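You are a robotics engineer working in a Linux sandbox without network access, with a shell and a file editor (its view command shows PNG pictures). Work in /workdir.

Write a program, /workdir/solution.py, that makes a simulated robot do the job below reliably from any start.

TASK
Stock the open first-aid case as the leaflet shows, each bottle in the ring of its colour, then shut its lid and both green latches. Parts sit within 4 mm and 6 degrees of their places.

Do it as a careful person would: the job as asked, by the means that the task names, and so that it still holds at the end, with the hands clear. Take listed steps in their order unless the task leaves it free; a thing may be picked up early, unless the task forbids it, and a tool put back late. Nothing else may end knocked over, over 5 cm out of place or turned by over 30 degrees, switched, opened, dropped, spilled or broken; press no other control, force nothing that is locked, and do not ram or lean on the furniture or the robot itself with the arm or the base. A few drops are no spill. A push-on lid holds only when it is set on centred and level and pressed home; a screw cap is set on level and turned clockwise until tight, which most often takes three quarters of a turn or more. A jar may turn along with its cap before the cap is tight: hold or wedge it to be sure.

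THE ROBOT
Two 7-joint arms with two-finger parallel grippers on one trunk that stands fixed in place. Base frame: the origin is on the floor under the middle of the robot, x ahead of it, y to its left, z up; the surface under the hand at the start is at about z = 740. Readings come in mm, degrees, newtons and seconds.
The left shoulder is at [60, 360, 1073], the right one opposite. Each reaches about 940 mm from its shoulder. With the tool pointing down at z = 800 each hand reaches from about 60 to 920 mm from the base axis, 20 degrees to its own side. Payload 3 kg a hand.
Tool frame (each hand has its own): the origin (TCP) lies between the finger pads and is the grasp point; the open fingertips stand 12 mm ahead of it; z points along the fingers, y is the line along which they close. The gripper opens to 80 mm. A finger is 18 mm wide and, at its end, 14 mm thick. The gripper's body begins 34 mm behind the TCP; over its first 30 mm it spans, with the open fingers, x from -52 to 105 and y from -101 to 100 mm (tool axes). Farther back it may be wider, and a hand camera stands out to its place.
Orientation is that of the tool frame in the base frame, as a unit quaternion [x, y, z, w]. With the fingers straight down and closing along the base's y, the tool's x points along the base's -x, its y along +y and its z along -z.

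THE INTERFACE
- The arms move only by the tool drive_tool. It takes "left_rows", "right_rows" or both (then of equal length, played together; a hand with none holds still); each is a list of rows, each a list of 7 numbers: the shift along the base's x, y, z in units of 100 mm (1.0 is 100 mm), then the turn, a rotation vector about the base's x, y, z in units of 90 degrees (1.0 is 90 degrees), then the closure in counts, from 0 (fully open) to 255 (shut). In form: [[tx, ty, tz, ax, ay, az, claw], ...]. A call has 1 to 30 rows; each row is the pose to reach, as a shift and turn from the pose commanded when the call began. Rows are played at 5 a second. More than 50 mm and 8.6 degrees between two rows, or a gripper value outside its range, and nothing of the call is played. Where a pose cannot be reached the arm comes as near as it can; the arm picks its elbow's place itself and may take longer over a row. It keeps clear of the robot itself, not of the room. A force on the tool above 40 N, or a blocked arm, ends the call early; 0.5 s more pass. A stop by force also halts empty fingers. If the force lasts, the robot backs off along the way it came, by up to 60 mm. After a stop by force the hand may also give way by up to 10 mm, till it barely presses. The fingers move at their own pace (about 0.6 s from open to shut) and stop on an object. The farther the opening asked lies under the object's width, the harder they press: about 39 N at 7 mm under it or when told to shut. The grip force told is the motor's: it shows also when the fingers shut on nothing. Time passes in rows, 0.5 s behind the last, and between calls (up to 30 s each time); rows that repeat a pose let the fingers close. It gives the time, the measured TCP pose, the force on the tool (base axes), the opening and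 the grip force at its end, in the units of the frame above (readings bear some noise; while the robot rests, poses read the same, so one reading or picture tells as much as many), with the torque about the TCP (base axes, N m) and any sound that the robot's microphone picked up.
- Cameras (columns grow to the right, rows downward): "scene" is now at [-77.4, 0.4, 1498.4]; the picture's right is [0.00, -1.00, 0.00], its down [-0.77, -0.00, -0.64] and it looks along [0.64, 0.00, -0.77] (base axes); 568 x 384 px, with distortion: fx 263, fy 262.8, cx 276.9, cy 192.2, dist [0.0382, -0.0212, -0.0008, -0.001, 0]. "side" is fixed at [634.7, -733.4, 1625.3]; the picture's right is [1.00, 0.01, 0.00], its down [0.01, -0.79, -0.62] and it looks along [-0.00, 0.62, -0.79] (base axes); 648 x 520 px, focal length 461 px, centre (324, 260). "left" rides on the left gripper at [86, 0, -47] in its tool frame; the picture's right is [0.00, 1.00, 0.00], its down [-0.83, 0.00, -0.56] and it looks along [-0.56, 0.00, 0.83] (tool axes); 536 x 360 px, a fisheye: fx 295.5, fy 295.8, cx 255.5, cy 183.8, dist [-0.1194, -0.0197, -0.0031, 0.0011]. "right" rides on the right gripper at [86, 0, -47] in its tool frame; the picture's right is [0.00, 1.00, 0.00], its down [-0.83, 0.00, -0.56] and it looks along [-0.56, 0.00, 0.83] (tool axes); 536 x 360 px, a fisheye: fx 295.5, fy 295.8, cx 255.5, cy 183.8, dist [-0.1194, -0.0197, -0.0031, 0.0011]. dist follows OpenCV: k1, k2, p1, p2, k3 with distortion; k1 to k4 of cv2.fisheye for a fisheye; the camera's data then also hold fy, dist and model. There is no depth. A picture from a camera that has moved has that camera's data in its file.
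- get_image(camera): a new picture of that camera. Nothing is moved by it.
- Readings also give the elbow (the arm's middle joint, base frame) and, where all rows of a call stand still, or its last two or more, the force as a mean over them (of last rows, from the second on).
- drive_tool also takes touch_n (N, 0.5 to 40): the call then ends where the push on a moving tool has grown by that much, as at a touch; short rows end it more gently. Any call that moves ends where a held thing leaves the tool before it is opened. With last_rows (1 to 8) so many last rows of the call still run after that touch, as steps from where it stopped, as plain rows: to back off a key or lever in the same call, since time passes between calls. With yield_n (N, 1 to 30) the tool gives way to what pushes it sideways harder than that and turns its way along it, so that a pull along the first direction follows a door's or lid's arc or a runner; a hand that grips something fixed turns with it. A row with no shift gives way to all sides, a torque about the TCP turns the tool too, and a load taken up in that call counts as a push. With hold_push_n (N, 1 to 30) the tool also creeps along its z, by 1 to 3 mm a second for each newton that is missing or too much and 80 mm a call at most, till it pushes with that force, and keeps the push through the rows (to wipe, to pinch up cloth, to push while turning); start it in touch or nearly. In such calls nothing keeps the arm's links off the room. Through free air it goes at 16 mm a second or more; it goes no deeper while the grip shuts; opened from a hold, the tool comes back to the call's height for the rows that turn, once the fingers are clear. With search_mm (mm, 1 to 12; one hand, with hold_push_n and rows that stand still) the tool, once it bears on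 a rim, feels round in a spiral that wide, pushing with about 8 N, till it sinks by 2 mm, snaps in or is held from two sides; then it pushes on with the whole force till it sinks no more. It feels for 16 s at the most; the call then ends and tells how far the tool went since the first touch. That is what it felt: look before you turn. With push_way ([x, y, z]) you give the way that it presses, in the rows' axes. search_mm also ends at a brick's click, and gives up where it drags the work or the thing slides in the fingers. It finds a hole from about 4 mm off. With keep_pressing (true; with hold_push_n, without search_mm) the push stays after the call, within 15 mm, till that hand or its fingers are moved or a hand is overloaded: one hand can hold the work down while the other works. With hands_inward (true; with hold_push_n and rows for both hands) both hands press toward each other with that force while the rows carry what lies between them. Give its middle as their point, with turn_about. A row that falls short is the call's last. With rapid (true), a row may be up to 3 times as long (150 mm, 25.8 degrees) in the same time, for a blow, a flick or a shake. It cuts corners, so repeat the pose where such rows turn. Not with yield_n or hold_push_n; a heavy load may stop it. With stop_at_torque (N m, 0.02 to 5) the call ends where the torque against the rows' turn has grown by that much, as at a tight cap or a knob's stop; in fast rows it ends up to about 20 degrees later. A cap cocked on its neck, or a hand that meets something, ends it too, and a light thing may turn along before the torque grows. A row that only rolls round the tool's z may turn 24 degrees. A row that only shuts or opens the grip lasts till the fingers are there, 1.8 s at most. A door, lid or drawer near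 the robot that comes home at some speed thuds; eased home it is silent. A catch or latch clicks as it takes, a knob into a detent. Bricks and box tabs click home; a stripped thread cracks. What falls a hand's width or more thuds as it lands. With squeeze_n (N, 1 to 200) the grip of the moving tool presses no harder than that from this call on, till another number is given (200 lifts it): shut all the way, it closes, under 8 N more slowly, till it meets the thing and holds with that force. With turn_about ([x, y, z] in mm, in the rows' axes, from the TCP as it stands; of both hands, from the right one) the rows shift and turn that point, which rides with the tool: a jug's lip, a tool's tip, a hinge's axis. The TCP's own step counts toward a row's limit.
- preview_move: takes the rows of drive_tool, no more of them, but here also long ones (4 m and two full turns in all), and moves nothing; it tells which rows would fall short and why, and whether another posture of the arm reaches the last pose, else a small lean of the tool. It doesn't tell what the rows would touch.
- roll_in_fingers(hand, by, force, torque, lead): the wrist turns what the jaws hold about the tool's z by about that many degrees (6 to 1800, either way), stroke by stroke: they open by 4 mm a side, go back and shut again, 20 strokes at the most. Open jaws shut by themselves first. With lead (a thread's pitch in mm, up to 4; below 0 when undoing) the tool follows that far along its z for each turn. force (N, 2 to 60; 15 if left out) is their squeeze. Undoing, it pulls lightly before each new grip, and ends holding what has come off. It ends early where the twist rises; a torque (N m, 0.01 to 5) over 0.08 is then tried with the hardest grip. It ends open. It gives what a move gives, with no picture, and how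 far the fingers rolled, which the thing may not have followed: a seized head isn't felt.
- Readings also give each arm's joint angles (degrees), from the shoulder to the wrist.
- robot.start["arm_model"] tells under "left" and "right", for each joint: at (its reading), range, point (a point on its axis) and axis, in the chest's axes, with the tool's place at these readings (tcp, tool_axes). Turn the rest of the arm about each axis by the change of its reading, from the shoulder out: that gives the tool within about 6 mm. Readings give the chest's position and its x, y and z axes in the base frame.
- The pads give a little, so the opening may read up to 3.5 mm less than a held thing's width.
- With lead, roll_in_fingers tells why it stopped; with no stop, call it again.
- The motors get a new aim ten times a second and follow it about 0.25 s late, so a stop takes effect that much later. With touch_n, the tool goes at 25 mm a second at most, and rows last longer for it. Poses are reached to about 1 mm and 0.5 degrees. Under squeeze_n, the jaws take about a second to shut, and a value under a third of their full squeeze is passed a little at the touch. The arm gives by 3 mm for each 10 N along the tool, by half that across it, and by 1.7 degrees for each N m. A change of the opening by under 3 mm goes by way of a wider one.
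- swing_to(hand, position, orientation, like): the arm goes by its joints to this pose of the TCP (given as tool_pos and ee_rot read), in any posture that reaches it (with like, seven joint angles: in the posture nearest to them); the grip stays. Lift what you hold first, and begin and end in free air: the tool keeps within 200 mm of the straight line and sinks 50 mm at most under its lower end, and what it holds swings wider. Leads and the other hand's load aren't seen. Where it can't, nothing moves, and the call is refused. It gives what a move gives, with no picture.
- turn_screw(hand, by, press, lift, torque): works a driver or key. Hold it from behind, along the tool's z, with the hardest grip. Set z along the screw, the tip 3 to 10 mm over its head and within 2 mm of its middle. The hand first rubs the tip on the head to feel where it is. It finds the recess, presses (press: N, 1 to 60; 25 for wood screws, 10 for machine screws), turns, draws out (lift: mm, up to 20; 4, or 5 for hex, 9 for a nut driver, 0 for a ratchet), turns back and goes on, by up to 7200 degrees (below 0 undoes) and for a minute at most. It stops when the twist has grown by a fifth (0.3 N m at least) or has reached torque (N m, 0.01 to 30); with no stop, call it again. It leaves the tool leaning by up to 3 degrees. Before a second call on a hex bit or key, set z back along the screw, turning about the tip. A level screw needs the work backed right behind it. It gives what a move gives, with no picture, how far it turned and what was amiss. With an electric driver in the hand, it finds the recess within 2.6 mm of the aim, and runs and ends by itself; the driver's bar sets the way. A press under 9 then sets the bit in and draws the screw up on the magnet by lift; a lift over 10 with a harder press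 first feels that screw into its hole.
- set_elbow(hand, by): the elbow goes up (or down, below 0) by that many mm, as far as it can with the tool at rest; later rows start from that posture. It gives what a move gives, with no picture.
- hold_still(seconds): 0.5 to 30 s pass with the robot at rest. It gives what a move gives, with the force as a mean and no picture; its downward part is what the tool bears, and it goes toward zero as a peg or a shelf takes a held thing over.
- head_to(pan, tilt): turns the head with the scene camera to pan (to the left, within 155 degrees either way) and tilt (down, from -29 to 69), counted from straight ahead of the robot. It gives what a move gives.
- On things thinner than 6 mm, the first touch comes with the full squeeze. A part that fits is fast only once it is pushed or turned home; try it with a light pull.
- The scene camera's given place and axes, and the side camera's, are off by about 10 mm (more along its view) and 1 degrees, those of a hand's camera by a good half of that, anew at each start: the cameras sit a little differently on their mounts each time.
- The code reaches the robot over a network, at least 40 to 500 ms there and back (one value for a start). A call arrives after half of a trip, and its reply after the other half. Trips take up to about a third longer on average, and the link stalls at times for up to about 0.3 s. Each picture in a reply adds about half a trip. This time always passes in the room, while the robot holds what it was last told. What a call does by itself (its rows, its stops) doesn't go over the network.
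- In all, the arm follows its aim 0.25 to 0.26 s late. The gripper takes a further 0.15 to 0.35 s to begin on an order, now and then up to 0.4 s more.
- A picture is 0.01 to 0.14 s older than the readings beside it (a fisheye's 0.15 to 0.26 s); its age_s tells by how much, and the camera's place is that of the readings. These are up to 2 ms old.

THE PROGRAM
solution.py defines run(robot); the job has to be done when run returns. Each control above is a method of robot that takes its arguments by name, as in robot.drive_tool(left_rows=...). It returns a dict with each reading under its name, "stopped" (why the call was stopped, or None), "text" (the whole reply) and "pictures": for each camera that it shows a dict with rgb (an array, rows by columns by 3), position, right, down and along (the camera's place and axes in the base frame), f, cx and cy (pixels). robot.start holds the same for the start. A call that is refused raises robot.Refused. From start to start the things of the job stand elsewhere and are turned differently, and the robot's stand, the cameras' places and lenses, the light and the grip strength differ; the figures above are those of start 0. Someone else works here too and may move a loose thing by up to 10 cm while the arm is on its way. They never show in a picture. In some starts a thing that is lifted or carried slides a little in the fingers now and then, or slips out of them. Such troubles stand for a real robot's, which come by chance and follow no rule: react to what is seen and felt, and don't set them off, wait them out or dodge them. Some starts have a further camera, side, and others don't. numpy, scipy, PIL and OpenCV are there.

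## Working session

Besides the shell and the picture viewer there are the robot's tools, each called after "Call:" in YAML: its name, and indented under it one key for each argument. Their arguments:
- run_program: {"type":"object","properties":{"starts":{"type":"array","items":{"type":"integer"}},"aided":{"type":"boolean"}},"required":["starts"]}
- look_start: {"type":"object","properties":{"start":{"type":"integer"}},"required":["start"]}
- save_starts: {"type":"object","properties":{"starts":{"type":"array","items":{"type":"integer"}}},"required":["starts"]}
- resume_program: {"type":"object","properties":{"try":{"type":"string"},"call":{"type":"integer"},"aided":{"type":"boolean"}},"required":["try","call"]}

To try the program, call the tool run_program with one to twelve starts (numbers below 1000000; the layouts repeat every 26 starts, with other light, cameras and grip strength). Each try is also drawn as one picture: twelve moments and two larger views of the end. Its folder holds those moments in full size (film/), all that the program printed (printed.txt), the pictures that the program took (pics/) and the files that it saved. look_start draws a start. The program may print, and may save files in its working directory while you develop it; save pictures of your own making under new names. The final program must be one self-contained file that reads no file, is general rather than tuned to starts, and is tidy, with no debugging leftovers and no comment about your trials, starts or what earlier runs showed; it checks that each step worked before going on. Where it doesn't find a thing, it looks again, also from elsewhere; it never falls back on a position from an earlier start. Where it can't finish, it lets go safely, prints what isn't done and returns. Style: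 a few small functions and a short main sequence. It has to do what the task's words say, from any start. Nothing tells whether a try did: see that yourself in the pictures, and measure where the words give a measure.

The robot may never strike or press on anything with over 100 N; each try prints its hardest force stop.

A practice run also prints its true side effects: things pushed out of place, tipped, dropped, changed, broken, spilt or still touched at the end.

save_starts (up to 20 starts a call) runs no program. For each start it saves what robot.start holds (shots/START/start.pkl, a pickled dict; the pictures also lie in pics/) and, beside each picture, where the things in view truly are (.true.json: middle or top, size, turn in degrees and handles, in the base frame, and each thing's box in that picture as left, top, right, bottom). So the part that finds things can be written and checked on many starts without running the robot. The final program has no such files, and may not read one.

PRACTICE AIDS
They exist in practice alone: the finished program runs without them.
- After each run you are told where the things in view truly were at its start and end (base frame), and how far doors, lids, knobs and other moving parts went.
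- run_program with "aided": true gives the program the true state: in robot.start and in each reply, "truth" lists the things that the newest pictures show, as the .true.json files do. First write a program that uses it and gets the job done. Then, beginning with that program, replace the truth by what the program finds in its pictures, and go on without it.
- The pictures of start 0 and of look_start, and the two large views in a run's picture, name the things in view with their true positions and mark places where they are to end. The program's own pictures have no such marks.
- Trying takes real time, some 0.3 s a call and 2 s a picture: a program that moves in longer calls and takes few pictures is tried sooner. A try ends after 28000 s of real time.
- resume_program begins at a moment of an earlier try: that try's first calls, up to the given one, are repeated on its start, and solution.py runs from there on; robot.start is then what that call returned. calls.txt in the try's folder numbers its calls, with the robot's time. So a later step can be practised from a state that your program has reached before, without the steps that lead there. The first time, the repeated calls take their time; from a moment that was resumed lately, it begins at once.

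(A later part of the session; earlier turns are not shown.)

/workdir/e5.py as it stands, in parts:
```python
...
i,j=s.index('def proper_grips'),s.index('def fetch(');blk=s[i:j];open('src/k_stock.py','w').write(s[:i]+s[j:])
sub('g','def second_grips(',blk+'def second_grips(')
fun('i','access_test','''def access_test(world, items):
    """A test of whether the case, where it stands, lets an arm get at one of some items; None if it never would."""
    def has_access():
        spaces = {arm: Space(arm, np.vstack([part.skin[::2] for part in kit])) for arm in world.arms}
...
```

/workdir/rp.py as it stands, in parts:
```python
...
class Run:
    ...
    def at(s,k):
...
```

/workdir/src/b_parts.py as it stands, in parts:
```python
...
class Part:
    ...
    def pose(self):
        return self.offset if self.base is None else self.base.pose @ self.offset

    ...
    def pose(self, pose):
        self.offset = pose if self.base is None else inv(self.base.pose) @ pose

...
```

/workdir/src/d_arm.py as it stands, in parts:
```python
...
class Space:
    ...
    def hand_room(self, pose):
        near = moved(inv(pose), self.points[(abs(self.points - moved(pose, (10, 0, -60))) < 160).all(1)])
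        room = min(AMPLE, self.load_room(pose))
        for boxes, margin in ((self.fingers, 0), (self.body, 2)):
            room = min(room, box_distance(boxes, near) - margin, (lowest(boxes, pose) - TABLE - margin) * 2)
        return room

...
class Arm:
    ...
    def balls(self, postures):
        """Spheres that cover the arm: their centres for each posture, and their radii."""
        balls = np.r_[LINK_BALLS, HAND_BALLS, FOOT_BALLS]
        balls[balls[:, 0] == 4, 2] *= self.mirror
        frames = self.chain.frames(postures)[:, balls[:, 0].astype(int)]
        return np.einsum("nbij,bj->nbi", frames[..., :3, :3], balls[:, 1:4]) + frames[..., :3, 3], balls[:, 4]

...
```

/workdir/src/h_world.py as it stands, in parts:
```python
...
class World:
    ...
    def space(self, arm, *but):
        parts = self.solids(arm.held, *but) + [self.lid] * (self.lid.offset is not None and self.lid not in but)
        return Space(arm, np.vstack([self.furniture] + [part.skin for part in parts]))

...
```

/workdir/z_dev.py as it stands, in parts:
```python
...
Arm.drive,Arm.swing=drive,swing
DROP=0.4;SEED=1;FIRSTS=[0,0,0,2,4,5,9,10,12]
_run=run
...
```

Call:
run_program:
  starts: [26,27,28,29,31,35,40,41,43,45,46,48]
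  aided: true

```text
start 26: the program ran to its end; ended at 1091 s after 404 calls; force stops 0; side effects: none; picture: runs/039_start26/film.png
truly, at the start (base frame, mm): first-aid case middle [509.0, 0.0, 780.0], turned 138.0 degrees; low divider middle [721.0, 187.0, 767.0], turned -92.0 degrees; tall divider middle [771.0, 186.0, 780.0], turned -92.0 degrees; chest syrup carton middle [387.0, 412.0, 760.0], turned 52.0 degrees; blue wipes pack middle [632.0, 489.0, 754.0], turned -157.0 degrees; spirit bottle middle [651.0, -289.0, 798.0], turned 60.0 degrees; lotion bottle middle [634.0, -381.0, 789.0], turned -168.0 degrees; saline bottle middle [688.0, -203.0, 788.0], turned 80.0 degrees; iodine bottle middle [900.0, -403.0, 784.0], turned -116.0 degrees; bottle carrier middle [791.0, -221.0, 784.0], turned 178.0 degrees; sleeved gauze bandage middle [490.0, -244.0, 754.0], turned -157.0 degrees; sleeved gauze bandage middle [568.0, -275.0, 754.0], turned 176.0 degrees; pink strapping roll middle [794.0, -404.0, 752.0], turned -74.0 degrees; pink strapping roll middle [724.0, -452.0, 752.0], turned -52.0 degrees; blue strapping roll middle [430.0, -505.0, 752.0], turned 118.0 degrees; blue strapping roll middle [340.0, -251.0, 752.0], turned 149.0 degrees
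truly, at the end (base frame, mm): first-aid case middle [548.0, -39.0, 780.0], turned 127.0 degrees; low divider middle [598.0, 105.0, 742.0], turned 131.0 degrees; tall divider middle [530.0, -10.0, 778.0], turned -143.0 degrees; chest syrup carton middle [387.0, 412.0, 760.0], turned 52.0 degrees; blue wipes pack middle [632.0, 489.0, 754.0], turned -157.0 degrees; spirit bottle middle [651.0, -289.0, 798.0], turned 60.0 degrees; lotion bottle middle [634.0, -381.0, 789.0], turned -168.0 degrees; saline bottle middle [688.0, -203.0, 788.0], turned 80.0 degrees; iodine bottle middle [900.0, -403.0, 784.0], turned -116.0 degrees; bottle carrier middle [791.0, -221.0, 784.0], turned 178.0 degrees; sleeved gauze bandage middle [490.0, -244.0, 754.0], turned -157.0 degrees; sleeved gauze bandage middle [568.0, -275.0, 754.0], turned 176.0 degrees; pink strapping roll middle [794.0, -404.0, 752.0], turned -74.0 degrees; pink strapping roll middle [724.0, -452.0, 752.0], turned -52.0 degrees; blue strapping roll middle [430.0, -505.0, 752.0], turned 118.0 degrees; blue strapping roll middle [340.0, -251.0, 752.0], turned 149.0 degrees
Not done: placing the low divider, placing the syrup carton, placing the wipes pack, placing the bottle carrier, placing the iodine bottle, placing the saline bottle, placing the lotion bottle, placing the spirit bottle, placing the tray, placing the gauze bandage, placing the gauze bandage, placing the blue roll, placing the pink roll, placing the blue roll, placing the pink roll, placing the beige roll, shutting the lid, shutting the left latch, shutting the right latch
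END 1091 real 1769 cpu 524 open: ['low divider', 'syrup carton', 'wipes pack']

start 27: the program ran to its end; ended at 2462 s after 1114 calls; force stops 0; side effects: none; picture: runs/039_start27/film.png
truly, at the start (base frame, mm): first-aid case middle [397.0, -54.0, 780.0], turned 39.0 degrees; low divider middle [725.0, 216.0, 767.0], turned -113.0 degrees; tall divider middle [771.0, 196.0, 780.0], turned -113.0 degrees; chest syrup carton middle [566.0, 400.0, 760.0], turned -48.0 degrees; blue wipes pack middle [757.0, 421.0, 754.0], turned -155.0 degrees; spirit bottle middle [589.0, -485.0, 798.0], turned -5.0 degrees; lotion bottle middle [808.0, -380.0, 789.0], turned -135.0 degrees; saline bottle middle [653.0, -472.0, 788.0], turned -24.0 degrees; iodine bottle middle [951.0, -351.0, 784.0], turned -142.0 degrees; bottle carrier middle [861.0, -40.0, 784.0], turned -25.0 degrees; sleeved gauze bandage middle [505.0, -306.0, 754.0], turned 167.0 degrees; sleeved gauze bandage middle [595.0, -326.0, 754.0], turned 176.0 degrees; pink strapping roll middle [658.0, -361.0, 752.0], turned -124.0 degrees; pink strapping roll middle [505.0, -413.0, 752.0], turned 23.0 degrees; blue strapping roll middle [361.0, -264.0, 752.0], turned 59.0 degrees; blue strapping roll middle [341.0, -395.0, 752.0], turned 1.0 degrees
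truly, at the end (base frame, mm): first-aid case middle [400.0, -57.0, 780.0], turned 39.0 degrees; low divider middle [361.0, -91.0, 765.0], turned 129.0 degrees; tall divider middle [427.0, -36.0, 778.0], turned -51.0 degrees; chest syrup carton middle [328.0, -118.0, 764.0], turned -141.0 degrees; blue wipes pack middle [395.0, -64.0, 758.0], turned -141.0 degrees; spirit bottle middle [421.0, 23.0, 806.0], turned -176.0 degrees; lotion bottle middle [518.0, -29.0, 797.0], turned -140.0 degrees; saline bottle middle [474.0, 33.0, 796.0], turned 74.0 degrees; iodine bottle middle [465.0, -40.0, 792.0], turned 93.0 degrees; bottle carrier middle [469.0, -3.0, 788.0], turned 39.0 degrees; sleeved gauze bandage middle [316.0, -125.0, 806.0], turned -141.0 degrees; sleeved gauze bandage middle [348.0, -100.0, 806.0], turned 39.0 degrees; pink strapping roll middle [433.0, -97.0, 829.0], turned -113.0 degrees; pink strapping roll middle [432.0, -96.0, 804.0], turned 49.0 degrees; blue strapping roll middle [370.0, -19.0, 829.0], turned 84.0 degrees; blue strapping roll middle [369.0, -18.0, 804.0], turned -80.0 degrees
The case is stocked and latched.
END 2462 real 2826 cpu 253 open: []

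start 28: the program ran to its end; ended at 2434 s after 1355 calls; force stops 0; side effects: none; picture: runs/039_start28/film.png
truly, at the start (base frame, mm): first-aid case middle [527.0, 71.0, 780.0], turned 172.0 degrees; low divider middle [811.0, 395.0, 767.0], turned -97.0 degrees; tall divider middle [861.0, 388.0, 780.0], turned -97.0 degrees; chest syrup carton middle [669.0, 571.0, 760.0], turned -127.0 degrees; blue wipes pack middle [822.0, 568.0, 754.0], turned 148.0 degrees; spirit bottle middle [742.0, -251.0, 798.0], turned -44.0 degrees; lotion bottle middle [754.0, -162.0, 789.0], turned -12.0 degrees; saline bottle middle [704.0, -396.0, 788.0], turned 117.0 degrees; iodine bottle middle [895.0, -353.0, 784.0], turned -173.0 degrees; bottle carrier middle [885.0, 39.0, 784.0], turned 179.0 degrees; sleeved gauze bandage middle [620.0, -152.0, 754.0], turned 179.0 degrees; sleeved gauze bandage middle [671.0, -145.0, 754.0], turned -180.0 degrees; pink strapping roll middle [657.0, -266.0, 752.0], turned 90.0 degrees; pink strapping roll middle [662.0, -334.0, 752.0], turned 158.0 degrees; blue strapping roll middle [422.0, -263.0, 752.0], turned 46.0 degrees; blue strapping roll middle [777.0, 70.0, 752.0], turned 33.0 degrees
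truly, at the end (base frame, mm): first-aid case middle [525.0, 73.0, 780.0], turned 171.0 degrees; low divider middle [577.0, 66.0, 765.0], turned 82.0 degrees; tall divider middle [492.0, 81.0, 778.0], turned -99.0 degrees; chest syrup carton middle [620.0, 61.0, 764.0], turned 171.0 degrees; blue wipes pack middle [535.0, 74.0, 758.0], turned 172.0 degrees; spirit bottle middle [455.0, 33.0, 806.0], turned 22.0 degrees; lotion bottle middle [427.0, 141.0, 797.0], turned -36.0 degrees; saline bottle middle [411.0, 66.0, 796.0], turned -132.0 degrees; iodine bottle middle [472.0, 108.0, 792.0], turned -2.0 degrees; bottle carrier middle [441.0, 87.0, 788.0], turned 171.0 degrees; sleeved gauze bandage middle [593.0, 65.0, 806.0], turned -8.0 degrees; sleeved gauze bandage middle [634.0, 60.0, 806.0], turned 172.0 degrees; pink strapping roll middle [533.0, 124.0, 804.0], turned -158.0 degrees; pink strapping roll middle [533.0, 125.0, 829.0], turned -75.0 degrees; blue strapping roll middle [518.0, 25.0, 829.0], turned 113.0 degrees; blue strapping roll middle [518.0, 25.0, 804.0], turned 55.0 degrees
The case is stocked and latched.
END 2434 real 3125 cpu 496 open: []

start 29: the program ran to its end; ended at 1626 s after 936 calls; force stops 0; side effects: none; picture: runs/039_start29/film.png
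truly, at the start (base frame, mm): first-aid case middle [444.0, -5.0, 780.0], turned -138.0 degrees; low divider middle [705.0, 235.0, 767.0], turned -122.0 degrees; tall divider middle [747.0, 208.0, 780.0], turned -122.0 degrees; chest syrup carton middle [558.0, 455.0, 760.0], turned -146.0 degrees; blue wipes pack middle [735.0, 489.0, 754.0], turned -78.0 degrees; spirit bottle middle [725.0, -300.0, 798.0], turned 123.0 degrees; lotion bottle middle [633.0, -402.0, 789.0], turned 108.0 degrees; saline bottle middle [845.0, -323.0, 788.0], turned 144.0 degrees; iodine bottle middle [526.0, -476.0, 784.0], turned -52.0 degrees; bottle carrier middle [871.0, -132.0, 784.0], turned 47.0 degrees; sleeved gauze bandage middle [506.0, -245.0, 754.0], turned -180.0 degrees; sleeved gauze bandage middle [657.0, -194.0, 754.0], turned 179.0 degrees; pink strapping roll middle [404.0, -363.0, 752.0], turned -87.0 degrees; pink strapping roll middle [575.0, -281.0, 752.0], turned -174.0 degrees; blue strapping roll middle [860.0, -460.0, 752.0], turned 49.0 degrees; blue strapping roll middle [737.0, -68.0, 752.0], turned 166.0 degrees
truly, at the end (base frame, mm): first-aid case middle [444.0, -5.0, 780.0], turned -138.0 degrees; low divider middle [481.0, 31.0, 765.0], turned 132.0 degrees; tall divider middle [417.0, -27.0, 778.0], turned 132.0 degrees; blue wipes pack middle [449.0, 4.0, 758.0], turned -137.0 degrees; spirit bottle middle [429.0, -84.0, 806.0], turned 0.0 degrees; lotion bottle middle [328.0, -38.0, 797.0], turned -149.0 degrees; saline bottle middle [376.0, -99.0, 796.0], turned 113.0 degrees; iodine bottle middle [380.0, -24.0, 792.0], turned 21.0 degrees; bottle carrier middle [378.0, -61.0, 788.0], turned -137.0 degrees; sleeved gauze bandage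 middle [523.0, 68.0, 806.0], turned 42.0 degrees; sleeved gauze bandage middle [495.0, 42.0, 806.0], turned 42.0 degrees; pink strapping roll middle [409.0, 33.0, 804.0], turned -60.0 degrees; pink strapping roll middle [409.0, 34.0, 829.0], turned 138.0 degrees; blue strapping roll middle [475.0, -41.0, 804.0], turned 91.0 degrees; blue strapping roll middle [476.0, -41.0, 829.0], turned -65.0 degrees; elastic bandage middle [442.0, -3.0, 817.0], turned 47.0 degrees
The case is stocked and latched.
END 1626 real 2070 cpu 264 open: []

start 31: the program ran to its end; ended at 1603 s after 925 calls; force stops 0; side effects: none; picture: runs/039_start31/film.png
truly, at the start (base frame, mm): first-aid case middle [554.0, -73.0, 780.0], turned 4.0 degrees; low divider middle [716.0, 201.0, 767.0], turned -113.0 degrees; tall divider middle [762.0, 181.0, 780.0], turned -113.0 degrees; chest syrup carton middle [602.0, 422.0, 760.0], turned -7.0 degrees; blue wipes pack middle [728.0, 408.0, 754.0], turned 132.0 degrees; spirit bottle middle [531.0, -472.0, 798.0], turned 96.0 degrees; lotion bottle middle [725.0, -531.0, 789.0], turned 24.0 degrees; saline bottle middle [858.0, -224.0, 788.0], turned 3.0 degrees; iodine bottle middle [941.0, -283.0, 784.0], turned -1.0 degrees; bottle carrier middle [829.0, -90.0, 784.0], turned -24.0 degrees; sleeved gauze bandage middle [399.0, -260.0, 754.0], turned 146.0 degrees; sleeved gauze bandage middle [563.0, -289.0, 754.0], turned -173.0 degrees; pink strapping roll middle [312.0, -289.0, 752.0], turned -151.0 degrees; pink strapping roll middle [426.0, -363.0, 752.0], turned -10.0 degrees; blue strapping roll middle [422.0, -520.0, 752.0], turned -142.0 degrees; blue strapping roll middle [612.0, -481.0,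 752.0], turned -147.0 degrees
truly, at the end (base frame, mm): first-aid case middle [555.0, -73.0, 780.0], turned 4.0 degrees; low divider middle [504.0, -79.0, 765.0], turned -86.0 degrees; tall divider middle [589.0, -73.0, 778.0], turned -86.0 degrees; chest syrup carton middle [461.0, -83.0, 764.0], turned -176.0 degrees; blue wipes pack middle [547.0, -76.0, 758.0], turned 4.0 degrees; spirit bottle middle [616.0, -21.0, 806.0], turned 145.0 degrees; lotion bottle middle [666.0, -120.0, 797.0], turned 73.0 degrees; saline bottle middle [665.0, -42.0, 796.0], turned -23.0 degrees; iodine bottle middle [616.0, -98.0, 792.0], turned -165.0 degrees; bottle carrier middle [640.0, -70.0, 788.0], turned 4.0 degrees; sleeved gauze bandage middle [446.0, -84.0, 806.0], turned -176.0 degrees; sleeved gauze bandage middle [486.0, -80.0, 806.0], turned -176.0 degrees; pink strapping roll middle [559.0, -125.0, 804.0], turned 168.0 degrees; pink strapping roll middle [558.0, -125.0, 829.0], turned 54.0 degrees; blue strapping roll middle [552.0, -25.0, 804.0], turned -123.0 degrees; blue strapping roll middle [552.0, -24.0, 829.0], turned -89.0 degrees
The case is stocked and latched.
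END 1603 real 2030 cpu 259 open: []

start 35: the program ran to its end; ended at 1928 s after 1061 calls; force stops 0; side effects: none; picture: runs/039_start35/film.png
truly, at the start (base frame, mm): first-aid case middle [640.0, -7.0, 780.0], turned 178.0 degrees; low divider middle [786.0, 219.0, 767.0], turned -109.0 degrees; tall divider middle [833.0, 202.0, 780.0], turned -109.0 degrees; chest syrup carton middle [559.0, 464.0, 760.0], turned 17.0 degrees; blue wipes pack middle [767.0, 488.0, 754.0], turned 155.0 degrees; spirit bottle middle [504.0, -382.0, 798.0], turned -72.0 degrees; lotion bottle middle [824.0, -245.0, 789.0], turned 6.0 degrees; saline bottle middle [732.0, -306.0, 788.0], turned -25.0 degrees; iodine bottle middle [669.0, -436.0, 784.0], turned -50.0 degrees; bottle carrier middle [940.0, -175.0, 784.0], turned -159.0 degrees; sleeved gauze bandage middle [569.0, -213.0, 754.0], turned 177.0 degrees; sleeved gauze bandage middle [659.0, -234.0, 754.0], turned -170.0 degrees; pink strapping roll middle [741.0, -218.0, 752.0], turned -179.0 degrees; pink strapping roll middle [403.0, -411.0, 752.0], turned 99.0 degrees; blue strapping roll middle [454.0, -137.0, 752.0], turned -179.0 degrees; blue strapping roll middle [600.0, -490.0, 752.0], turned 133.0 degrees
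truly, at the end (base frame, mm): first-aid case middle [440.0, 151.0, 780.0], turned 161.0 degrees; low divider middle [490.0, 136.0, 765.0], turned 71.0 degrees; tall divider middle [409.0, 164.0, 778.0], turned -109.0 degrees; chest syrup carton middle [530.0, 121.0, 764.0], turned -19.0 degrees; blue wipes pack middle [450.0, 148.0, 758.0], turned -20.0 degrees; spirit bottle middle [362.0, 126.0, 806.0], turned -77.0 degrees; lotion bottle middle [355.0, 237.0, 797.0], turned 92.0 degrees; saline bottle middle [325.0, 165.0, 796.0], turned 60.0 degrees; iodine bottle middle [392.0, 196.0, 792.0], turned 80.0 degrees; bottle carrier middle [359.0, 181.0, 788.0], turned 161.0 degrees; sleeved gauze bandage middle [545.0, 118.0, 806.0], turned -20.0 degrees; sleeved gauze bandage middle [507.0, 130.0, 806.0], turned -19.0 degrees; pink strapping roll middle [457.0, 200.0, 804.0], turned -109.0 degrees; pink strapping roll middle [458.0, 200.0, 829.0], turned 95.0 degrees; blue strapping roll middle [425.0, 107.0, 829.0], turned -3.0 degrees; blue strapping roll middle [424.0, 107.0, 804.0], turned -171.0 degrees
The case is stocked and latched.
END 1928 real 2529 cpu 285 open: []

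start 40: the program ran to its end; ended at 2288 s after 999 calls; force stops 0; side effects: none; picture: runs/039_start40/film.png
truly, at the start (base frame, mm): first-aid case middle [672.0, -56.0, 780.0], turned 69.0 degrees; low divider middle [687.0, 222.0, 767.0], turned -87.0 degrees; tall divider middle [737.0, 225.0, 780.0], turned -87.0 degrees; chest syrup carton middle [520.0, 409.0, 760.0], turned 155.0 degrees; blue wipes pack middle [735.0, 389.0, 754.0], turned -18.0 degrees; spirit bottle middle [530.0, -419.0, 798.0], turned -42.0 degrees; lotion bottle middle [765.0, -470.0, 789.0], turned -36.0 degrees; saline bottle middle [527.0, -506.0, 788.0], turned 85.0 degrees; iodine bottle middle [366.0, -536.0, 784.0], turned 11.0 degrees; bottle carrier middle [807.0, -331.0, 784.0], turned -177.0 degrees; sleeved gauze bandage middle [467.0, -326.0, 754.0], turned 178.0 degrees; sleeved gauze bandage middle [536.0, -309.0, 754.0], turned 178.0 degrees; pink strapping roll middle [405.0, -144.0, 752.0], turned -156.0 degrees; pink strapping roll middle [691.0, -274.0, 752.0], turned -110.0 degrees; blue strapping roll middle [620.0, -348.0, 752.0], turned 24.0 degrees; blue strapping roll middle [298.0, -396.0, 752.0], turned -170.0 degrees
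truly, at the end (base frame, mm): first-aid case middle [595.0, -55.0, 780.0], turned 68.0 degrees; low divider middle [578.0, -104.0, 765.0], turned -22.0 degrees; tall divider middle [610.0, -24.0, 778.0], turned 158.0 degrees; chest syrup carton middle [561.0, -144.0, 764.0], turned 67.0 degrees; blue wipes pack middle [594.0, -64.0, 758.0], turned -113.0 degrees; spirit bottle middle [574.0, 23.0, 806.0], turned -20.0 degrees; lotion bottle middle [686.0, 23.0, 797.0], turned 17.0 degrees; saline bottle middle [617.0, 58.0, 796.0], turned 107.0 degrees; iodine bottle middle [645.0, -11.0, 792.0], turned -26.0 degrees; bottle carrier middle [630.0, 23.0, 788.0], turned 68.0 degrees; sleeved gauze bandage middle [556.0, -157.0, 806.0], turned -111.0 degrees; sleeved gauze bandage middle [571.0, -119.0, 806.0], turned 68.0 degrees; pink strapping roll middle [643.0, -74.0, 829.0], turned -101.0 degrees; pink strapping roll middle [644.0, -74.0, 804.0], turned -102.0 degrees; blue strapping roll middle [551.0, -37.0, 829.0], turned 48.0 degrees; blue strapping roll middle [551.0, -37.0, 804.0], turned 138.0 degrees
The case is stocked and latched.
END 2288 real 2788 cpu 330 open: []

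start 41: the program ran to its end; ended at 2455 s after 1307 calls; force stops 0; side effects: fa spirit was dropped, not set down; fa saline was dropped, not set down; fa rack was dropped, not set down; fa iodine was dropped, not set down; picture: runs/039_start41/film.png
truly, at the start (base frame, mm): first-aid case middle [668.0, 53.0, 780.0], turned 175.0 degrees; low divider middle [663.0, 259.0, 767.0], turned -72.0 degrees; tall divider middle [711.0, 274.0, 780.0], turned -72.0 degrees; chest syrup carton middle [370.0, 497.0, 760.0], turned -65.0 degrees; blue wipes pack middle [710.0, 426.0, 754.0], turned 71.0 degrees; spirit bottle middle [458.0, -466.0, 798.0], turned 106.0 degrees; lotion bottle middle [441.0, -315.0, 789.0], turned 174.0 degrees; saline bottle middle [632.0, -247.0, 788.0], turned -172.0 degrees; iodine bottle middle [685.0, -407.0, 784.0], turned -37.0 degrees; bottle carrier middle [761.0, -172.0, 784.0], turned -157.0 degrees; sleeved gauze bandage middle [407.0, -190.0, 754.0], turned -177.0 degrees; sleeved gauze bandage middle [533.0, -127.0, 754.0], turned -158.0 degrees; pink strapping roll middle [435.0, 41.0, 752.0], turned -173.0 degrees; pink strapping roll middle [575.0, -334.0, 752.0], turned 177.0 degrees; blue strapping roll middle [312.0, -286.0, 752.0], turned 33.0 degrees; blue strapping roll middle [524.0, -399.0, 752.0], turned -23.0 degrees
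truly, at the end (base frame, mm): first-aid case middle [425.0, 293.0, 780.0], turned 97.0 degrees; low divider middle [434.0, 241.0, 765.0], turned -173.0 degrees; tall divider middle [423.0, 327.0, 778.0], turned -173.0 degrees; chest syrup carton middle [439.0, 199.0, 764.0], turned 97.0 degrees; blue wipes pack middle [429.0, 284.0, 758.0], turned -82.0 degrees; spirit bottle middle [368.0, 349.0, 806.0], turned 9.0 degrees; lotion bottle middle [464.0, 405.0, 797.0], turned -163.0 degrees; saline bottle middle [387.0, 400.0, 796.0], turned 91.0 degrees; iodine bottle middle [445.0, 354.0, 792.0], turned -45.0 degrees; bottle carrier middle [416.0, 377.0, 788.0], turned 98.0 degrees; sleeved gauze bandage middle [440.0, 185.0, 806.0], turned -83.0 degrees; sleeved gauze bandage middle [435.0, 224.0, 806.0], turned -83.0 degrees; pink strapping roll middle [476.0, 300.0, 804.0], turned -148.0 degrees; pink strapping roll middle [475.0, 300.0, 829.0], turned -97.0 degrees; blue strapping roll middle [377.0, 287.0, 804.0], turned -6.0 degrees; blue strapping roll middle [378.0, 288.0, 829.0], turned -165.0 degrees
Stopped: there is no clear way for the arm
Not done: shutting the lid, shutting the left latch, shutting the right latch
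END 2455 real 3539 cpu 548 open: []

start 43: the program ran to its end; ended at 2026 s after 1134 calls; force stops 0; side effects: none; picture: runs/039_start43/film.png
truly, at the start (base frame, mm): first-aid case middle [615.0, 116.0, 780.0], turned -89.0 degrees; low divider middle [696.0, 354.0, 767.0], turned -88.0 degrees; tall divider middle [745.0, 356.0, 780.0], turned -88.0 degrees; chest syrup carton middle [644.0, 495.0, 760.0], turned 84.0 degrees; blue wipes pack middle [674.0, 610.0, 754.0], turned -124.0 degrees; spirit bottle middle [653.0, -280.0, 798.0], turned 173.0 degrees; lotion bottle middle [791.0, -228.0, 789.0], turned 69.0 degrees; saline bottle middle [682.0, -80.0, 788.0], turned -67.0 degrees; iodine bottle middle [524.0, -320.0, 784.0], turned 78.0 degrees; bottle carrier middle [863.0, -6.0, 784.0], turned -173.0 degrees; sleeved gauze bandage middle [473.0, -59.0, 754.0], turned 170.0 degrees; sleeved gauze bandage middle [556.0, -146.0, 754.0], turned -166.0 degrees; pink strapping roll middle [369.0, -254.0, 752.0], turned -70.0 degrees; pink strapping roll middle [359.0, -186.0, 752.0], turned -124.0 degrees; blue strapping roll middle [481.0, -215.0, 752.0], turned -72.0 degrees; blue strapping roll middle [348.0, -14.0, 752.0], turned 41.0 degrees
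truly, at the end (base frame, mm): first-aid case middle [573.0, 79.0, 780.0], turned -29.0 degrees; low divider middle [527.0, 102.0, 765.0], turned -119.0 degrees; tall divider middle [602.0, 60.0, 778.0], turned -119.0 degrees; chest syrup carton middle [488.0, 123.0, 764.0], turned 151.0 degrees; blue wipes pack middle [565.0, 81.0, 758.0], turned 151.0 degrees; spirit bottle middle [653.0, 89.0, 806.0], turned -156.0 degrees; lotion bottle middle [641.0, -20.0, 797.0], turned 130.0 degrees; saline bottle middle [682.0, 45.0, 796.0], turned -21.0 degrees; iodine bottle middle [610.0, 25.0, 792.0], turned 79.0 degrees; bottle carrier middle [646.0, 35.0, 788.0], turned -29.0 degrees; sleeved gauze bandage middle [477.0, 130.0, 806.0], turned 151.0 degrees; sleeved gauze bandage middle [512.0, 111.0, 806.0], turned 151.0 degrees; pink strapping roll middle [550.0, 32.0, 804.0], turned -83.0 degrees; pink strapping roll middle [550.0, 33.0, 829.0], turned -92.0 degrees; blue strapping roll middle [597.0, 120.0, 804.0], turned -104.0 degrees; blue strapping roll middle [598.0, 120.0, 829.0], turned 73.0 degrees
The case is stocked and latched.
END 2026 real 2599 cpu 334 open: []

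start 45: the program ran to its end; ended at 1761 s after 1039 calls; force stops 0; side effects: none; picture: runs/039_start45/film.png
truly, at the start (base frame, mm): first-aid case middle [547.0, 23.0, 780.0], turned 17.0 degrees; low divider middle [727.0, 256.0, 767.0], turned -105.0 degrees; tall divider middle [775.0, 243.0, 780.0], turned -105.0 degrees; chest syrup carton middle [605.0, 451.0, 760.0], turned -66.0 degrees; blue wipes pack middle [779.0, 457.0, 754.0], turned 146.0 degrees; spirit bottle middle [897.0, -374.0, 798.0], turned -161.0 degrees; lotion bottle middle [718.0, -363.0, 789.0], turned -57.0 degrees; saline bottle middle [375.0, -185.0, 788.0], turned -177.0 degrees; iodine bottle middle [614.0, -491.0, 784.0], turned -162.0 degrees; bottle carrier middle [884.0, -169.0, 784.0], turned -101.0 degrees; sleeved gauze bandage middle [519.0, -277.0, 754.0], turned -173.0 degrees; sleeved gauze bandage middle [581.0, -276.0, 754.0], turned 171.0 degrees; pink strapping roll middle [356.0, -395.0, 752.0], turned 52.0 degrees; pink strapping roll middle [715.0, -477.0, 752.0], turned 158.0 degrees; blue strapping roll middle [697.0, -262.0, 752.0], turned 163.0 degrees; blue strapping roll middle [805.0, -332.0, 752.0], turned -94.0 degrees
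truly, at the end (base frame, mm): first-aid case middle [546.0, 22.0, 780.0], turned 17.0 degrees; low divider middle [498.0, 3.0, 765.0], turned 107.0 degrees; tall divider middle [579.0, 30.0, 778.0], turned 107.0 degrees; chest syrup carton middle [456.0, -8.0, 764.0], turned -163.0 degrees; blue wipes pack middle [538.0, 16.0, 758.0], turned 18.0 degrees; spirit bottle middle [592.0, 86.0, 806.0], turned -38.0 degrees; lotion bottle middle [664.0, 2.0, 797.0], turned -70.0 degrees; saline bottle middle [646.0, 77.0, 796.0], turned 142.0 degrees; iodine bottle middle [611.0, 12.0, 792.0], turned -161.0 degrees; bottle carrier middle [628.0, 44.0, 788.0], turned 18.0 degrees; sleeved gauze bandage middle [443.0, -13.0, 806.0], turned -163.0 degrees; sleeved gauze bandage middle [480.0, -2.0, 806.0], turned 17.0 degrees; pink strapping roll middle [561.0, -28.0, 829.0], turned 23.0 degrees; pink strapping roll middle [562.0, -29.0, 804.0], turned -170.0 degrees; blue strapping roll middle [533.0, 67.0, 829.0], turned -150.0 degrees; blue strapping roll middle [532.0, 67.0, 804.0], turned -32.0 degrees
The case is stocked and latched.
END 1761 real 2306 cpu 261 open: []

start 46: the program ran to its end; ended at 2623 s after 1201 calls; force stops 0; side effects: none; picture: runs/039_start46/film.png
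truly, at the start (base frame, mm): first-aid case middle [444.0, -16.0, 780.0], turned -2.0 degrees; low divider middle [697.0, 136.0, 767.0], turned -88.0 degrees; tall divider middle [747.0, 137.0, 780.0], turned -88.0 degrees; chest syrup carton middle [472.0, 377.0, 760.0], turned -102.0 degrees; blue wipes pack middle [703.0, 357.0, 754.0], turned 54.0 degrees; spirit bottle middle [730.0, -80.0, 798.0], turned 137.0 degrees; lotion bottle middle [340.0, -519.0, 789.0], turned -144.0 degrees; saline bottle middle [528.0, -412.0, 788.0], turned -149.0 degrees; iodine bottle middle [685.0, -359.0, 784.0], turned -33.0 degrees; bottle carrier middle [756.0, -198.0, 784.0], turned 110.0 degrees; sleeved gauze bandage middle [511.0, -202.0, 754.0], turned 171.0 degrees; sleeved gauze bandage middle [615.0, -308.0, 754.0], turned 175.0 degrees; pink strapping roll middle [378.0, -154.0, 752.0], turned -43.0 degrees; pink strapping roll middle [702.0, -527.0, 752.0], turned 162.0 degrees; blue strapping roll middle [588.0, -181.0, 752.0], turned 74.0 degrees; blue strapping roll middle [579.0, -483.0, 752.0], turned 62.0 degrees
truly, at the end (base frame, mm): first-aid case middle [444.0, -18.0, 780.0], turned -1.0 degrees; low divider middle [392.0, -19.0, 765.0], turned -91.0 degrees; tall divider middle [478.0, -21.0, 778.0], turned 89.0 degrees; chest syrup carton middle [349.0, -18.0, 764.0], turned 179.0 degrees; blue wipes pack middle [435.0, -20.0, 758.0], turned -5.0 degrees; spirit bottle middle [510.0, 31.0, 806.0], turned -60.0 degrees; lotion bottle middle [550.0, -73.0, 797.0], turned -115.0 degrees; saline bottle middle [557.0, 4.0, 796.0], turned -78.0 degrees; iodine bottle middle [503.0, -47.0, 792.0], turned 26.0 degrees; bottle carrier middle [530.0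, -21.0, 788.0], turned -1.0 degrees; sleeved gauze bandage middle [375.0, -18.0, 806.0], turned 178.0 degrees; sleeved gauze bandage middle [335.0, -17.0, 806.0], turned 179.0 degrees; pink strapping roll middle [442.0, -70.0, 804.0], turned -75.0 degrees; pink strapping roll middle [442.0, -70.0, 829.0], turned 175.0 degrees; blue strapping roll middle [445.0, 29.0, 829.0], turned 72.0 degrees; blue strapping roll middle [445.0, 30.0, 804.0], turned 164.0 degrees
The case is stocked and latched.
END 2623 real 3240 cpu 359 open: []

start 48: the program ran to its end; ended at 1930 s after 1051 calls; force stops 0; side effects: none; picture: runs/039_start48/film.png
truly, at the start (base frame, mm): first-aid case middle [549.0, -69.0, 780.0], turned 97.0 degrees; low divider middle [716.0, 178.0, 767.0], turned -80.0 degrees; tall divider middle [765.0, 187.0, 780.0], turned -80.0 degrees; chest syrup carton middle [496.0, 391.0, 760.0], turned -179.0 degrees; blue wipes pack middle [729.0, 348.0, 754.0], turned -87.0 degrees; spirit bottle middle [330.0, -438.0, 798.0], turned -122.0 degrees; lotion bottle middle [548.0, -411.0, 789.0], turned 15.0 degrees; saline bottle middle [627.0, -271.0, 788.0], turned 18.0 degrees; iodine bottle middle [959.0, -400.0, 784.0], turned -23.0 degrees; bottle carrier middle [742.0, -278.0, 784.0], turned -8.0 degrees; sleeved gauze bandage middle [480.0, -321.0, 754.0], turned 175.0 degrees; sleeved gauze bandage middle [573.0, -295.0, 754.0], turned 179.0 degrees; pink strapping roll middle [394.0, -339.0, 752.0], turned 28.0 degrees; pink strapping roll middle [797.0, -453.0, 752.0], turned 134.0 degrees; blue strapping roll middle [469.0, -426.0, 752.0], turned 15.0 degrees; blue strapping roll middle [660.0, -505.0, 752.0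], turned 43.0 degrees
truly, at the end (base frame, mm): first-aid case middle [555.0, -72.0, 780.0], turned 97.0 degrees; low divider middle [564.0, -124.0, 765.0], turned -173.0 degrees; tall divider middle [552.0, -38.0, 778.0], turned -173.0 degrees; chest syrup carton middle [570.0, -165.0, 764.0], turned 98.0 degrees; blue wipes pack middle [559.0, -81.0, 758.0], turned 97.0 degrees; spirit bottle middle [497.0, -14.0, 806.0], turned -100.0 degrees; lotion bottle middle [595.0, 40.0, 797.0], turned 36.0 degrees; saline bottle middle [518.0, 37.0, 796.0], turned 41.0 degrees; iodine bottle middle [575.0, -11.0, 792.0], turned 164.0 degrees; bottle carrier middle [546.0, 13.0, 788.0], turned 96.0 degrees; sleeved gauze bandage middle [571.0, -181.0, 806.0], turned 97.0 degrees; sleeved gauze bandage middle [566.0, -140.0, 806.0], turned -83.0 degrees; pink strapping roll middle [606.0, -67.0, 804.0], turned 6.0 degrees; pink strapping roll middle [606.0, -66.0, 829.0], turned 156.0 degrees; blue strapping roll middle [507.0, -79.0, 829.0], turned 8.0 degrees; blue strapping roll middle [507.0, -79.0, 804.0], turned 50.0 degrees
The case is stocked and latched.
END 1930 real 2407 cpu 252 open: []
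```

```bash
cd /workdir && sed -i 's/^DROP=0.4;/DROP=0.0;/' z_dev.py && for d in runs/039_start*; do echo -n "${d:14}: "; grep -E " drop " $d/log.txt | awk '{printf "%s %s h=%d; ", $1,$4,$(NF-3)}'; echo; done; echo; grep -E "TROUBLE|drop|seek|plan| way|drag|meet|sweep|stopped|slid" runs/039_start26/log.txt | cut -c1-120 | head -50
```

```text
26: 
27: 1747s pink h=141; 1845s blue h=111; 1953s pink h=113; 
28: 1268s pink h=111; 1335s blue h=268; 1450s pink h=86; 
29: 682s lotion h=78; 756s spirit h=183; 1140s pink h=111; 
31: 220s tall h=418; 507s iodine h=74; 685s spirit h=131; 964s gauze h=188; 1218s blue h=258; 1289s pink h=111; 1363s beige h=79; 
35: 749s iodine h=60; 848s saline h=78; 1077s tray h=207; 1398s pink h=112; 
40: 1296s gauze h=150; 1473s blue h=142; 1668s pink h=112; 1745s beige h=99; 
41: 365s syrup h=68; 636s bottle h=348; 717s iodine h=428; 787s saline h=432; 920s spirit h=320; 1301s gauze h=140; 1556s pink h=189; 1791s beige h=92; 2136s blue h=18; 
43: 1173s tray h=81; 1330s gauze h=79; 1495s blue h=161; 1628s pink h=107; 
45: 135s tall h=160; 299s syrup h=324; 374s wipes h=89; 519s bottle h=123; 602s iodine h=73; 660s saline h=122; 780s lotion h=79; 859s spirit h=87; 951s tray h=343; 1096s gauze h=81; 1178s gauze h=93; 1455s beige h=147; 
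46: 494s wipes h=89; 795s bottle h=123; 878s iodine h=119; 1025s saline h=223; 1321s tray h=406; 1638s gauze h=138; 1773s gauze h=87; 1918s blue h=147; 2017s pink h=112; 2260s beige h=247; 
48: 748s lotion h=123; 883s spirit h=184; 1357s blue h=141; 

79s #1 plan low divider left direct 11.58 [0.0 0.0 40.0]
138s stopped: stopped (left hand): the held thing left the tool; the commanded pose is now the measured one w=0.2 at [56
138s #5 TROUBLE case a swing was stopped: stopped (left hand): the held thing left the tool; the commanded pose is now t
165s #7 seek low divider False 1.04 [131.6 89.4 -23.5] 90.00 False err[-0.5 -0.4 -0.5]
165s #8 plan tall divider left direct 6.79 [0.0 0.0 66.0]
239s stopped: stopped in row 4 (left hand): the force on the tool changed by as much as was asked; the commanded pose no
280s stopped: stopped in row 6 (left hand): the force on the tool changed by as much as was asked; the commanded pose no
284s #28 drag low divider [-42.1 -15.9 0.0 0.0 0.0 0.0] None
306s stopped: stopped in row 8 (left hand): the force on the tool changed by as much as was asked; the commanded pose no
310s #31 drag low divider [-40.3 20.0 0.0 0.0 0.0 0.0] None
331s stopped: stopped in row 6 (left hand): the force on the tool changed by as much as was asked; the commanded pose no
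335s #35 drag low divider [-21.5 39.5 0.0 0.0 0.0 0.0] None
357s stopped: stopped in row 8 (left hand): the force on the tool changed by as much as was asked; the commanded pose no
361s #38 drag low divider [-41.1 18.3 0.0 0.0 0.0 0.0] None
410s stopped: stopped in row 6 (left hand): the force on the tool changed by as much as was asked; the commanded pose no
414s #41 drag low divider [37.2 -33.4 0.0 0.0 0.0 15.0] None
439s #43 seek low divider False 0.94 [-4.2 -1.8 -23.5] 90.00 False err[-0.4 -0.1 -0.5]
450s #45 TROUBLE case the low divider is not where it was
477s #46 seek low divider False 0.91 [0.1 0.1 -23.5] 90.00 False err[-0.3 0.0 -0.5]
526s #47 seek low divider False 0.86 [0.3 0.2 -23.5] 90.00 False err[0.0 0.2 -0.5]
526s #48 TROUBLE case the low divider cannot be found or got at
573s #49 seek low divider False 0.92 [-0.2 -0.4 -23.5] 90.00 False err[-0.2 -0.2 -0.5]
573s #50 TROUBLE case the low divider cannot be found or got at
622s #51 seek low divider False 0.97 [-0.1 0.2 -23.5] 90.00 False err[-0.3 0.0 -0.5]
622s #52 TROUBLE case the low divider cannot be found or got at
673s #53 seek low divider False 0.96 [-0.0 0.1 -23.5] 90.00 False err[-0.3 0.1 -0.5]
673s #54 TROUBLE case the low divider cannot be found or got at
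724s #55 seek low divider False 0.94 [0.0 -0.1 -23.5] 90.00 False err[-0.3 0.0 -0.5]
724s #56 TROUBLE case the low divider cannot be found or got at
776s #57 seek low divider False 0.97 [0.1 -0.0 -23.5] 90.00 False err[-0.2 0.0 -0.5]
776s #58 TROUBLE case the low divider cannot be found or got at
827s #59 seek low divider False 0.92 [-0.0 0.2 -23.5] 90.00 False err[-0.2 0.2 -0.5]
827s #60 TROUBLE case the low divider cannot be found or got at
883s #61 seek low divider False 0.95 [0.0 -0.1 -23.5] 90.00 False err[-0.1 0.1 -0.5]
883s #62 TROUBLE case the low divider cannot be found or got at
931s #63 seek low divider False 0.91 [-0.1 -0.2 -23.5] 90.00 False err[-0.2 -0.0 -0.5]
931s #64 TROUBLE case the low divider cannot be found or got at
982s #65 seek low divider False 0.87 [0.1 0.1 -23.5] 90.00 False err[-0.1 0.1 -0.5]
982s #66 TROUBLE case the low divider cannot be found or got at
1033s #67 seek low divider False 0.91 [-0.0 -0.0 -23.5] 90.00 False err[-0.2 0.0 -0.5]
1033s #68 TROUBLE case the low divider cannot be found or got at
1085s #69 seek low divider False 0.91 [0.0 -0.2 -23.5] 90.00 False err[-0.1 -0.2 -0.5]
1085s #70 TROUBLE case the low divider cannot be found or got at
```

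```bash
cd /workdir && awk '$1+0>2150' runs/039_start41/log.txt | grep -v -E " spot | load | review " | cut -c1-150 | head -30; cat src/l_shut.py
```

```text
2176s #347 grip blue roll 35.70 [-1.0 0.1 -0.5 -0.3 -0.1 0.1] 221
2209s stopped: stopped in row 7 (left hand): the force on the tool changed by as much as was asked; the commanded pose now lies on the row's line, as 
2210s #356 down blue roll 20 -1 [0.0 0.0 0.0 0.0 0.0 0.0] 2.20 2.28
2217s stopped: stopped in row 4 (left hand): the arm was blocked (forearm on something outside); the commanded pose is now the measured one w=49.3 at 
2217s #357 TROUBLE case a move was stopped: stopped in row 4 (left hand): the arm was blocked (forearm on something outside); the commanded pose is no
2220s stopped: stopped in row 4 (left hand): the arm was blocked (forearm on something outside); the commanded pose is now the measured one w=49.3 at 
2221s #358 plan blue roll left direct 17.91 [0.0 0.0 20.0]
2242s #361 grip blue roll 35.60 [-0.5 0.0 0.5 -0.0 0.1 -0.0] 116
2260s #369 side blue roll [-0.2 1.2 -0.0 0.0 0.0 -0.2]
2276s stopped: stopped in row 8 (left hand): the force on the tool changed by as much as was asked; the commanded pose now lies on the row's line, as 
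2277s #373 down blue roll 20 -1 [0.0 0.0 0.0 0.0 0.0 0.0] 1.77 2.07
2285s #376 insp blue roll 0.57 0.72 [0.7 -0.9 0.0 0.0 -0.0 -0.0] [1.1 0.0] 0.84 err[-0.6 -0.2 -0.5]
2293s #377 TROUBLE case there is no clear way for the arm
2303s stopped: stopped in row 5 (left hand): the arm was blocked (forearm on something outside); the commanded pose is now the measured one w=79.4 at 
2308s #378 TROUBLE case there is no clear way for the arm
2319s #379 TROUBLE case there is no clear way for the arm
2325s #380 TROUBLE case there is no clear way for the arm
2331s #381 TROUBLE case there is no clear way for the arm
2339s #382 TROUBLE case there is no clear way for the arm
2346s #383 TROUBLE case there is no clear way for the arm
2354s #384 TROUBLE case there is no clear way for the arm
2362s #385 TROUBLE case there is no clear way for the arm
2371s #386 TROUBLE case there is no clear way for the arm
2381s #387 TROUBLE case there is no clear way for the arm
2391s #388 TROUBLE case there is no clear way for the arm
2400s #389 TROUBLE case there is no clear way for the arm
2413s #390 TROUBLE case there is no clear way for the arm
2423s #391 TROUBLE case there is no clear way for the arm
2433s #392 TROUBLE case there is no clear way for the arm
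2444s #393 TROUBLE case there is no clear way for the arm
# ---------------------------------------------------------------- shutting the case

LATCH_WIDTH, FOLDED = 45, -6
FINGERTIP_PATH = [(-17, 45), (-19, -5), (-17, -17), (-9, -23), (-2, -24), (-22, -15), (-25, 50)]


def leaning(best_lean, asides):
    """Costs and turns of the tool in the case's frame, with the fingers leaning toward the hinge; cheapest first."""
    return sorted([(abs(lean - best_lean) / 8 + abs(aside) / 8, turn(y=aside) @ downward(-90, -lean) @ twin)
                   for lean, aside, twin in product(range(0, 61, 5), asides, TWO_WAYS)], key=lambda option: option[0])


def look_at_case(world):
    """Measures the case, its lid and its latches anew from the front."""
    middle = np.mean([part.middle for part in (world.case, *world.latches)], axis=0)
    views = [view for arm in world.arms for view in looks_at(world, arm, [
        (middle, yaw_of(world.case.pose) + 90 + 40 * arm.mirror, 58, 380)])]
    world.case.lost = not spot(world, world.case, views, enough=0.1)
    if world.case.lost:
        raise Trouble("the case is not where it was")
    log("lid", world.case, views, find_lid(world, views), world.lid_angle, np.array(world.latch_angles))
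    find_lid(world, views)


def pinch_pose(world, index, lid_angle, hand):
    """Where the tool holds a latch by its sides as the lid comes down. The latch turns outward meanwhile;
    below a lid angle of zero it folds back."""
    latch_angle = np.interp(lid_angle, (FOLDED, 0, world.lid_angle * 0.75, world.lid_angle), (65, 100, 100, world.latch_angles[index]))
    latch = HINGE @ turn(x=-max(lid_angle, 0)) @ shift(80 * SIDES[index]) @ LATCH_PIVOT @ turn(x=-latch_angle)
    return world.case.pose @ shift(*moved(latch, (0, 0, -25))) @ hand @ shift(z=-3)


def plan_lid(world, arm):
    angles, spaces = np.linspace(world.lid_angle, FOLDED, 8), []
    for lid_angle in angles:
        with world.supposing(world.case.pose, max(lid_angle, 0)):
            spaces.append(world.space(arm, *world.latches).with_hand(pick_opening(LATCH_WIDTH)))
    return plan_stroke(spaces, [(cost, [pinch_pose(world, index, lid_angle, hand) for lid_angle in angles], (index, hand))
                                for cost, hand in leaning(15, [0]) for index in (0, 1)])


def lower_lid(world):
    """Takes the lid by a latch and eases it down."""
    arm, approach = min(((arm, plan_lid(world, arm)) for arm in world.arms), key=lambda plan: plan[1].cost)
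    if not approach:
        raise Trouble("the lid cannot be got at")
    index, hand = approach.twin
    park(world, arm.other)
    arm.jaws(pick_opening(LATCH_WIDTH))
    travel(world.space(arm), approach.postures[0])
    view = arm.look()
    spot(world, world.case, [view], LIKELY_STILL)
    if agreement(world.latches[index], [view], []) < 0.1:
        raise Trouble("the latch is not where it was")
    poses = [pinch_pose(world, index, lid_angle, hand) for lid_angle in np.arange(FOLDED, world.lid_angle, 3)[::-1]]
    arm.move(pinch_pose(world, index, world.lid_angle, hand), pace=5, rest=2, touch_n=4)
    arm.jaws(0, squeeze=6)
    log("pinch", world.case, [view], arm.side, approach.cost, arm.width, agreement(world.latches[index], [view], []))
    if abs(arm.width - LATCH_WIDTH) < 4 and not arm.drive(*poses[:-5], pace=6, touch_n=15):
        arm.drive(*poses[-5:], pace=1.5, touch_n=10)
    log("home", world.case, [], moved(inv(world.case.pose), arm.pose[:3, 3]), arm.width)
    arm.jaws(pick_opening(LATCH_WIDTH))
    arm.move(shift(z=60) @ arm.aim, pace=8)
    find_lid(world, [arm.look()])


def fingertip_poses(world, index, hand):
    """The tool poses that take the fingertips' leading edge round a latch's pivot, and away again."""
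    pivot = world.case.pose @ HINGE @ shift(80 * SIDES[index]) @ LATCH_PIVOT
    corners = moved(hand, list(product((-9, 9), (-14, 14), [12])))
    _, ahead, above = corners[corners[:, 1].argmax()]
    return [pivot @ shift(0, y - ahead, z - above) @ hand for y, z in FINGERTIP_PATH]


def plan_latch(world, arm, index):
    space = world.space(arm, world.latches[index]).with_hand(0)
    return plan_stroke([space] * len(FINGERTIP_PATH), [(cost, fingertip_poses(world, index, hand), hand)
                                                        for cost, hand in leaning(28, (0, 15, -15, 30, -30, 42, -42))])


def can_shut(world):
    """Whether there is a way to lower the lid where the case stands, and then to shut each latch, even if the case creeps."""
    def can_latch(creep, bound):
        with world.supposing(shift(*creep) @ world.case.pose, 0):
            return all(any(plan_latch(world, arm, index).cost < bound for arm in world.arms) for index in (0, 1))

    return (can_latch((0, 0), 10) and any(plan_lid(world, arm) for arm in world.arms)
            and all(can_latch(creep, HOPELESS) for creep in product((8, -8), repeat=2)))


def shut_latch(world, index):
    """Folds a latch down with the fingertips till it snaps over its catch."""
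    arm, approach = min(((arm, plan_latch(world, arm, index)) for arm in world.arms), key=lambda plan: plan[1].cost)
    if not approach:
        raise Trouble("a latch cannot be got at")
    park(world, arm.other)
    travel(world.space(arm), approach.postures[0])
    arm.jaws(0)
    poses = fingertip_poses(world, index, approach.twin)
    arm.move(poses[0], pace=5, touch_n=5)
    arm.clicks = 0
    world.pressed[index] = not arm.drive(*poses[1:-2], pace=3, rest=2, touch_n=7) or arm.clicks > 0
    if arm.clicks:
        world.latch_angles[index] = 0
    log("latch", world.case, [], arm.side, approach.cost, arm.clicks, step_to(arm.pose, poses[-3]))
    arm.move(*poses[-2:], pace=8)
```

```bash
cd /workdir && cat > t26.py <<'E'
from rp import *
import dev;dev.log=lambda *a:None
R=Run('039_start41')
for k in (347,356,357,358,376,377,378,385):
    w,it,_=R.at(k);a=w.arms[0];sp=w.space(a);c,r=a.balls(a.posture[None]);d,i=sp.tree.query(c[0,:17]);j=(d-r[:17]).argmin()
    print(k,a.posture.round(),a.pose[:3,3].round(),'ball',j,c[0,j].round(),'gap',(d-r[:17])[j].round(),sp.points[i[j]].round(),sp.hand_room(a.pose).round() if hasattr(sp.hand_room(a.pose),'round') else 25)
print(w.worktop,w.lid_angle)
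E
python t26.py; grep -E " way | slid | plan blue" runs/039_start41/log.txt | cut -c1-110; ls runs/039_start41/film
```

```text
347 [ 53.  43.   3. 115.  -1.   2.  -4.] [ 420. -180.  759.] ball 5 [ 294.   26. 1142.] gap 132.0 [ 290.  176. 1025.] -4.0
356 [ -77.   33.   82.  153.  -46.   55. -155.] [378. 287. 837.] ball 3 [ 185.  564. 1302.] gap 20.0 [ 191.  648. 1300.] -3.0
357 [ -93.   38.  103.  153.  -41.   67. -157.] [379. 288. 906.] ball 3 [ 142.  586. 1301.] gap -2.0 [ 143.  648. 1300.] 25
358 [ -95.   35.  107.  153.  -38.   67. -159.] [377. 285. 916.] ball 3 [ 135.  574. 1314.] gap 10.0 [ 128.  648. 1316.] 25
376 [ -94.   38.  104.  153.  -39.   68. -157.] [378. 287. 912.] ball 3 [ 139.  584. 1304.] gap 0.0 [ 143.  648. 1300.] 25
377 [ -94.   38.  104.  152.  -39.   68. -157.] [378. 288. 912.] ball 3 [ 139.  584. 1304.] gap 0.0 [ 143.  648. 1300.] 25
378 [ -97.   36.  110.  152.  -36.   70. -159.] [378. 285. 930.] ball 3 [ 130.  577. 1313.] gap 7.0 [ 128.  648. 1316.] 25
385 [ -99.   39.  114.  151.  -35.   75. -158.] [378. 284. 954.] ball 3 [ 123.  587. 1306.] gap -2.0 [ 128.  648. 1300.] 25
[[ 200. -720.]
 [1036.  632.]] 105.0
942s #124 way case ['tray'] [-160.0 160.0 0.0 0.0 0.0 -60.0]
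1016s #131 way case [] [-160.0 160.0 0.0 0.0 0.0 -60.0]
1076s #134 slid case 3.30 None
1402s #199 plan blue roll right direct 16.90 [0.0 0.0 20.0]
1479s #216 way case [] [-80.0 80.0 0.0 0.0 -0.0 -20.0]
1518s #219 slid case 3.20 None
2092s #336 plan blue roll right proper 2.49 [0.0 0.0 20.0]
2146s #344 plan blue roll left direct 13.21 [0.0 0.0 20.0]
2221s #358 plan blue roll left direct 17.91 [0.0 0.0 20.0]
2293s #377 TROUBLE case there is no clear way for the arm
2308s #378 TROUBLE case there is no clear way for the arm
2319s #379 TROUBLE case there is no clear way for the arm
2325s #380 TROUBLE case there is no clear way for the arm
2331s #381 TROUBLE case there is no clear way for the arm
2339s #382 TROUBLE case there is no clear way for the arm
2346s #383 TROUBLE case there is no clear way for the arm
2354s #384 TROUBLE case there is no clear way for the arm
2362s #385 TROUBLE case there is no clear way for the arm
2371s #386 TROUBLE case there is no clear way for the arm
2381s #387 TROUBLE case there is no clear way for the arm
2391s #388 TROUBLE case there is no clear way for the arm
2400s #389 TROUBLE case there is no clear way for the arm
2413s #390 TROUBLE case there is no clear way for the arm
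2423s #391 TROUBLE case there is no clear way for the arm
2433s #392 TROUBLE case there is no clear way for the arm
2444s #393 TROUBLE case there is no clear way for the arm
2455s #394 TROUBLE case there is no clear way for the arm
00_0s.png
01_53s.png
02_130s.png
03_207s.png
04_338s.png
05_540s.png
06_873s.png
07_1103s.png
08_1356s.png
09_1666s.png
10_2052s.png
11_2455s.png
```

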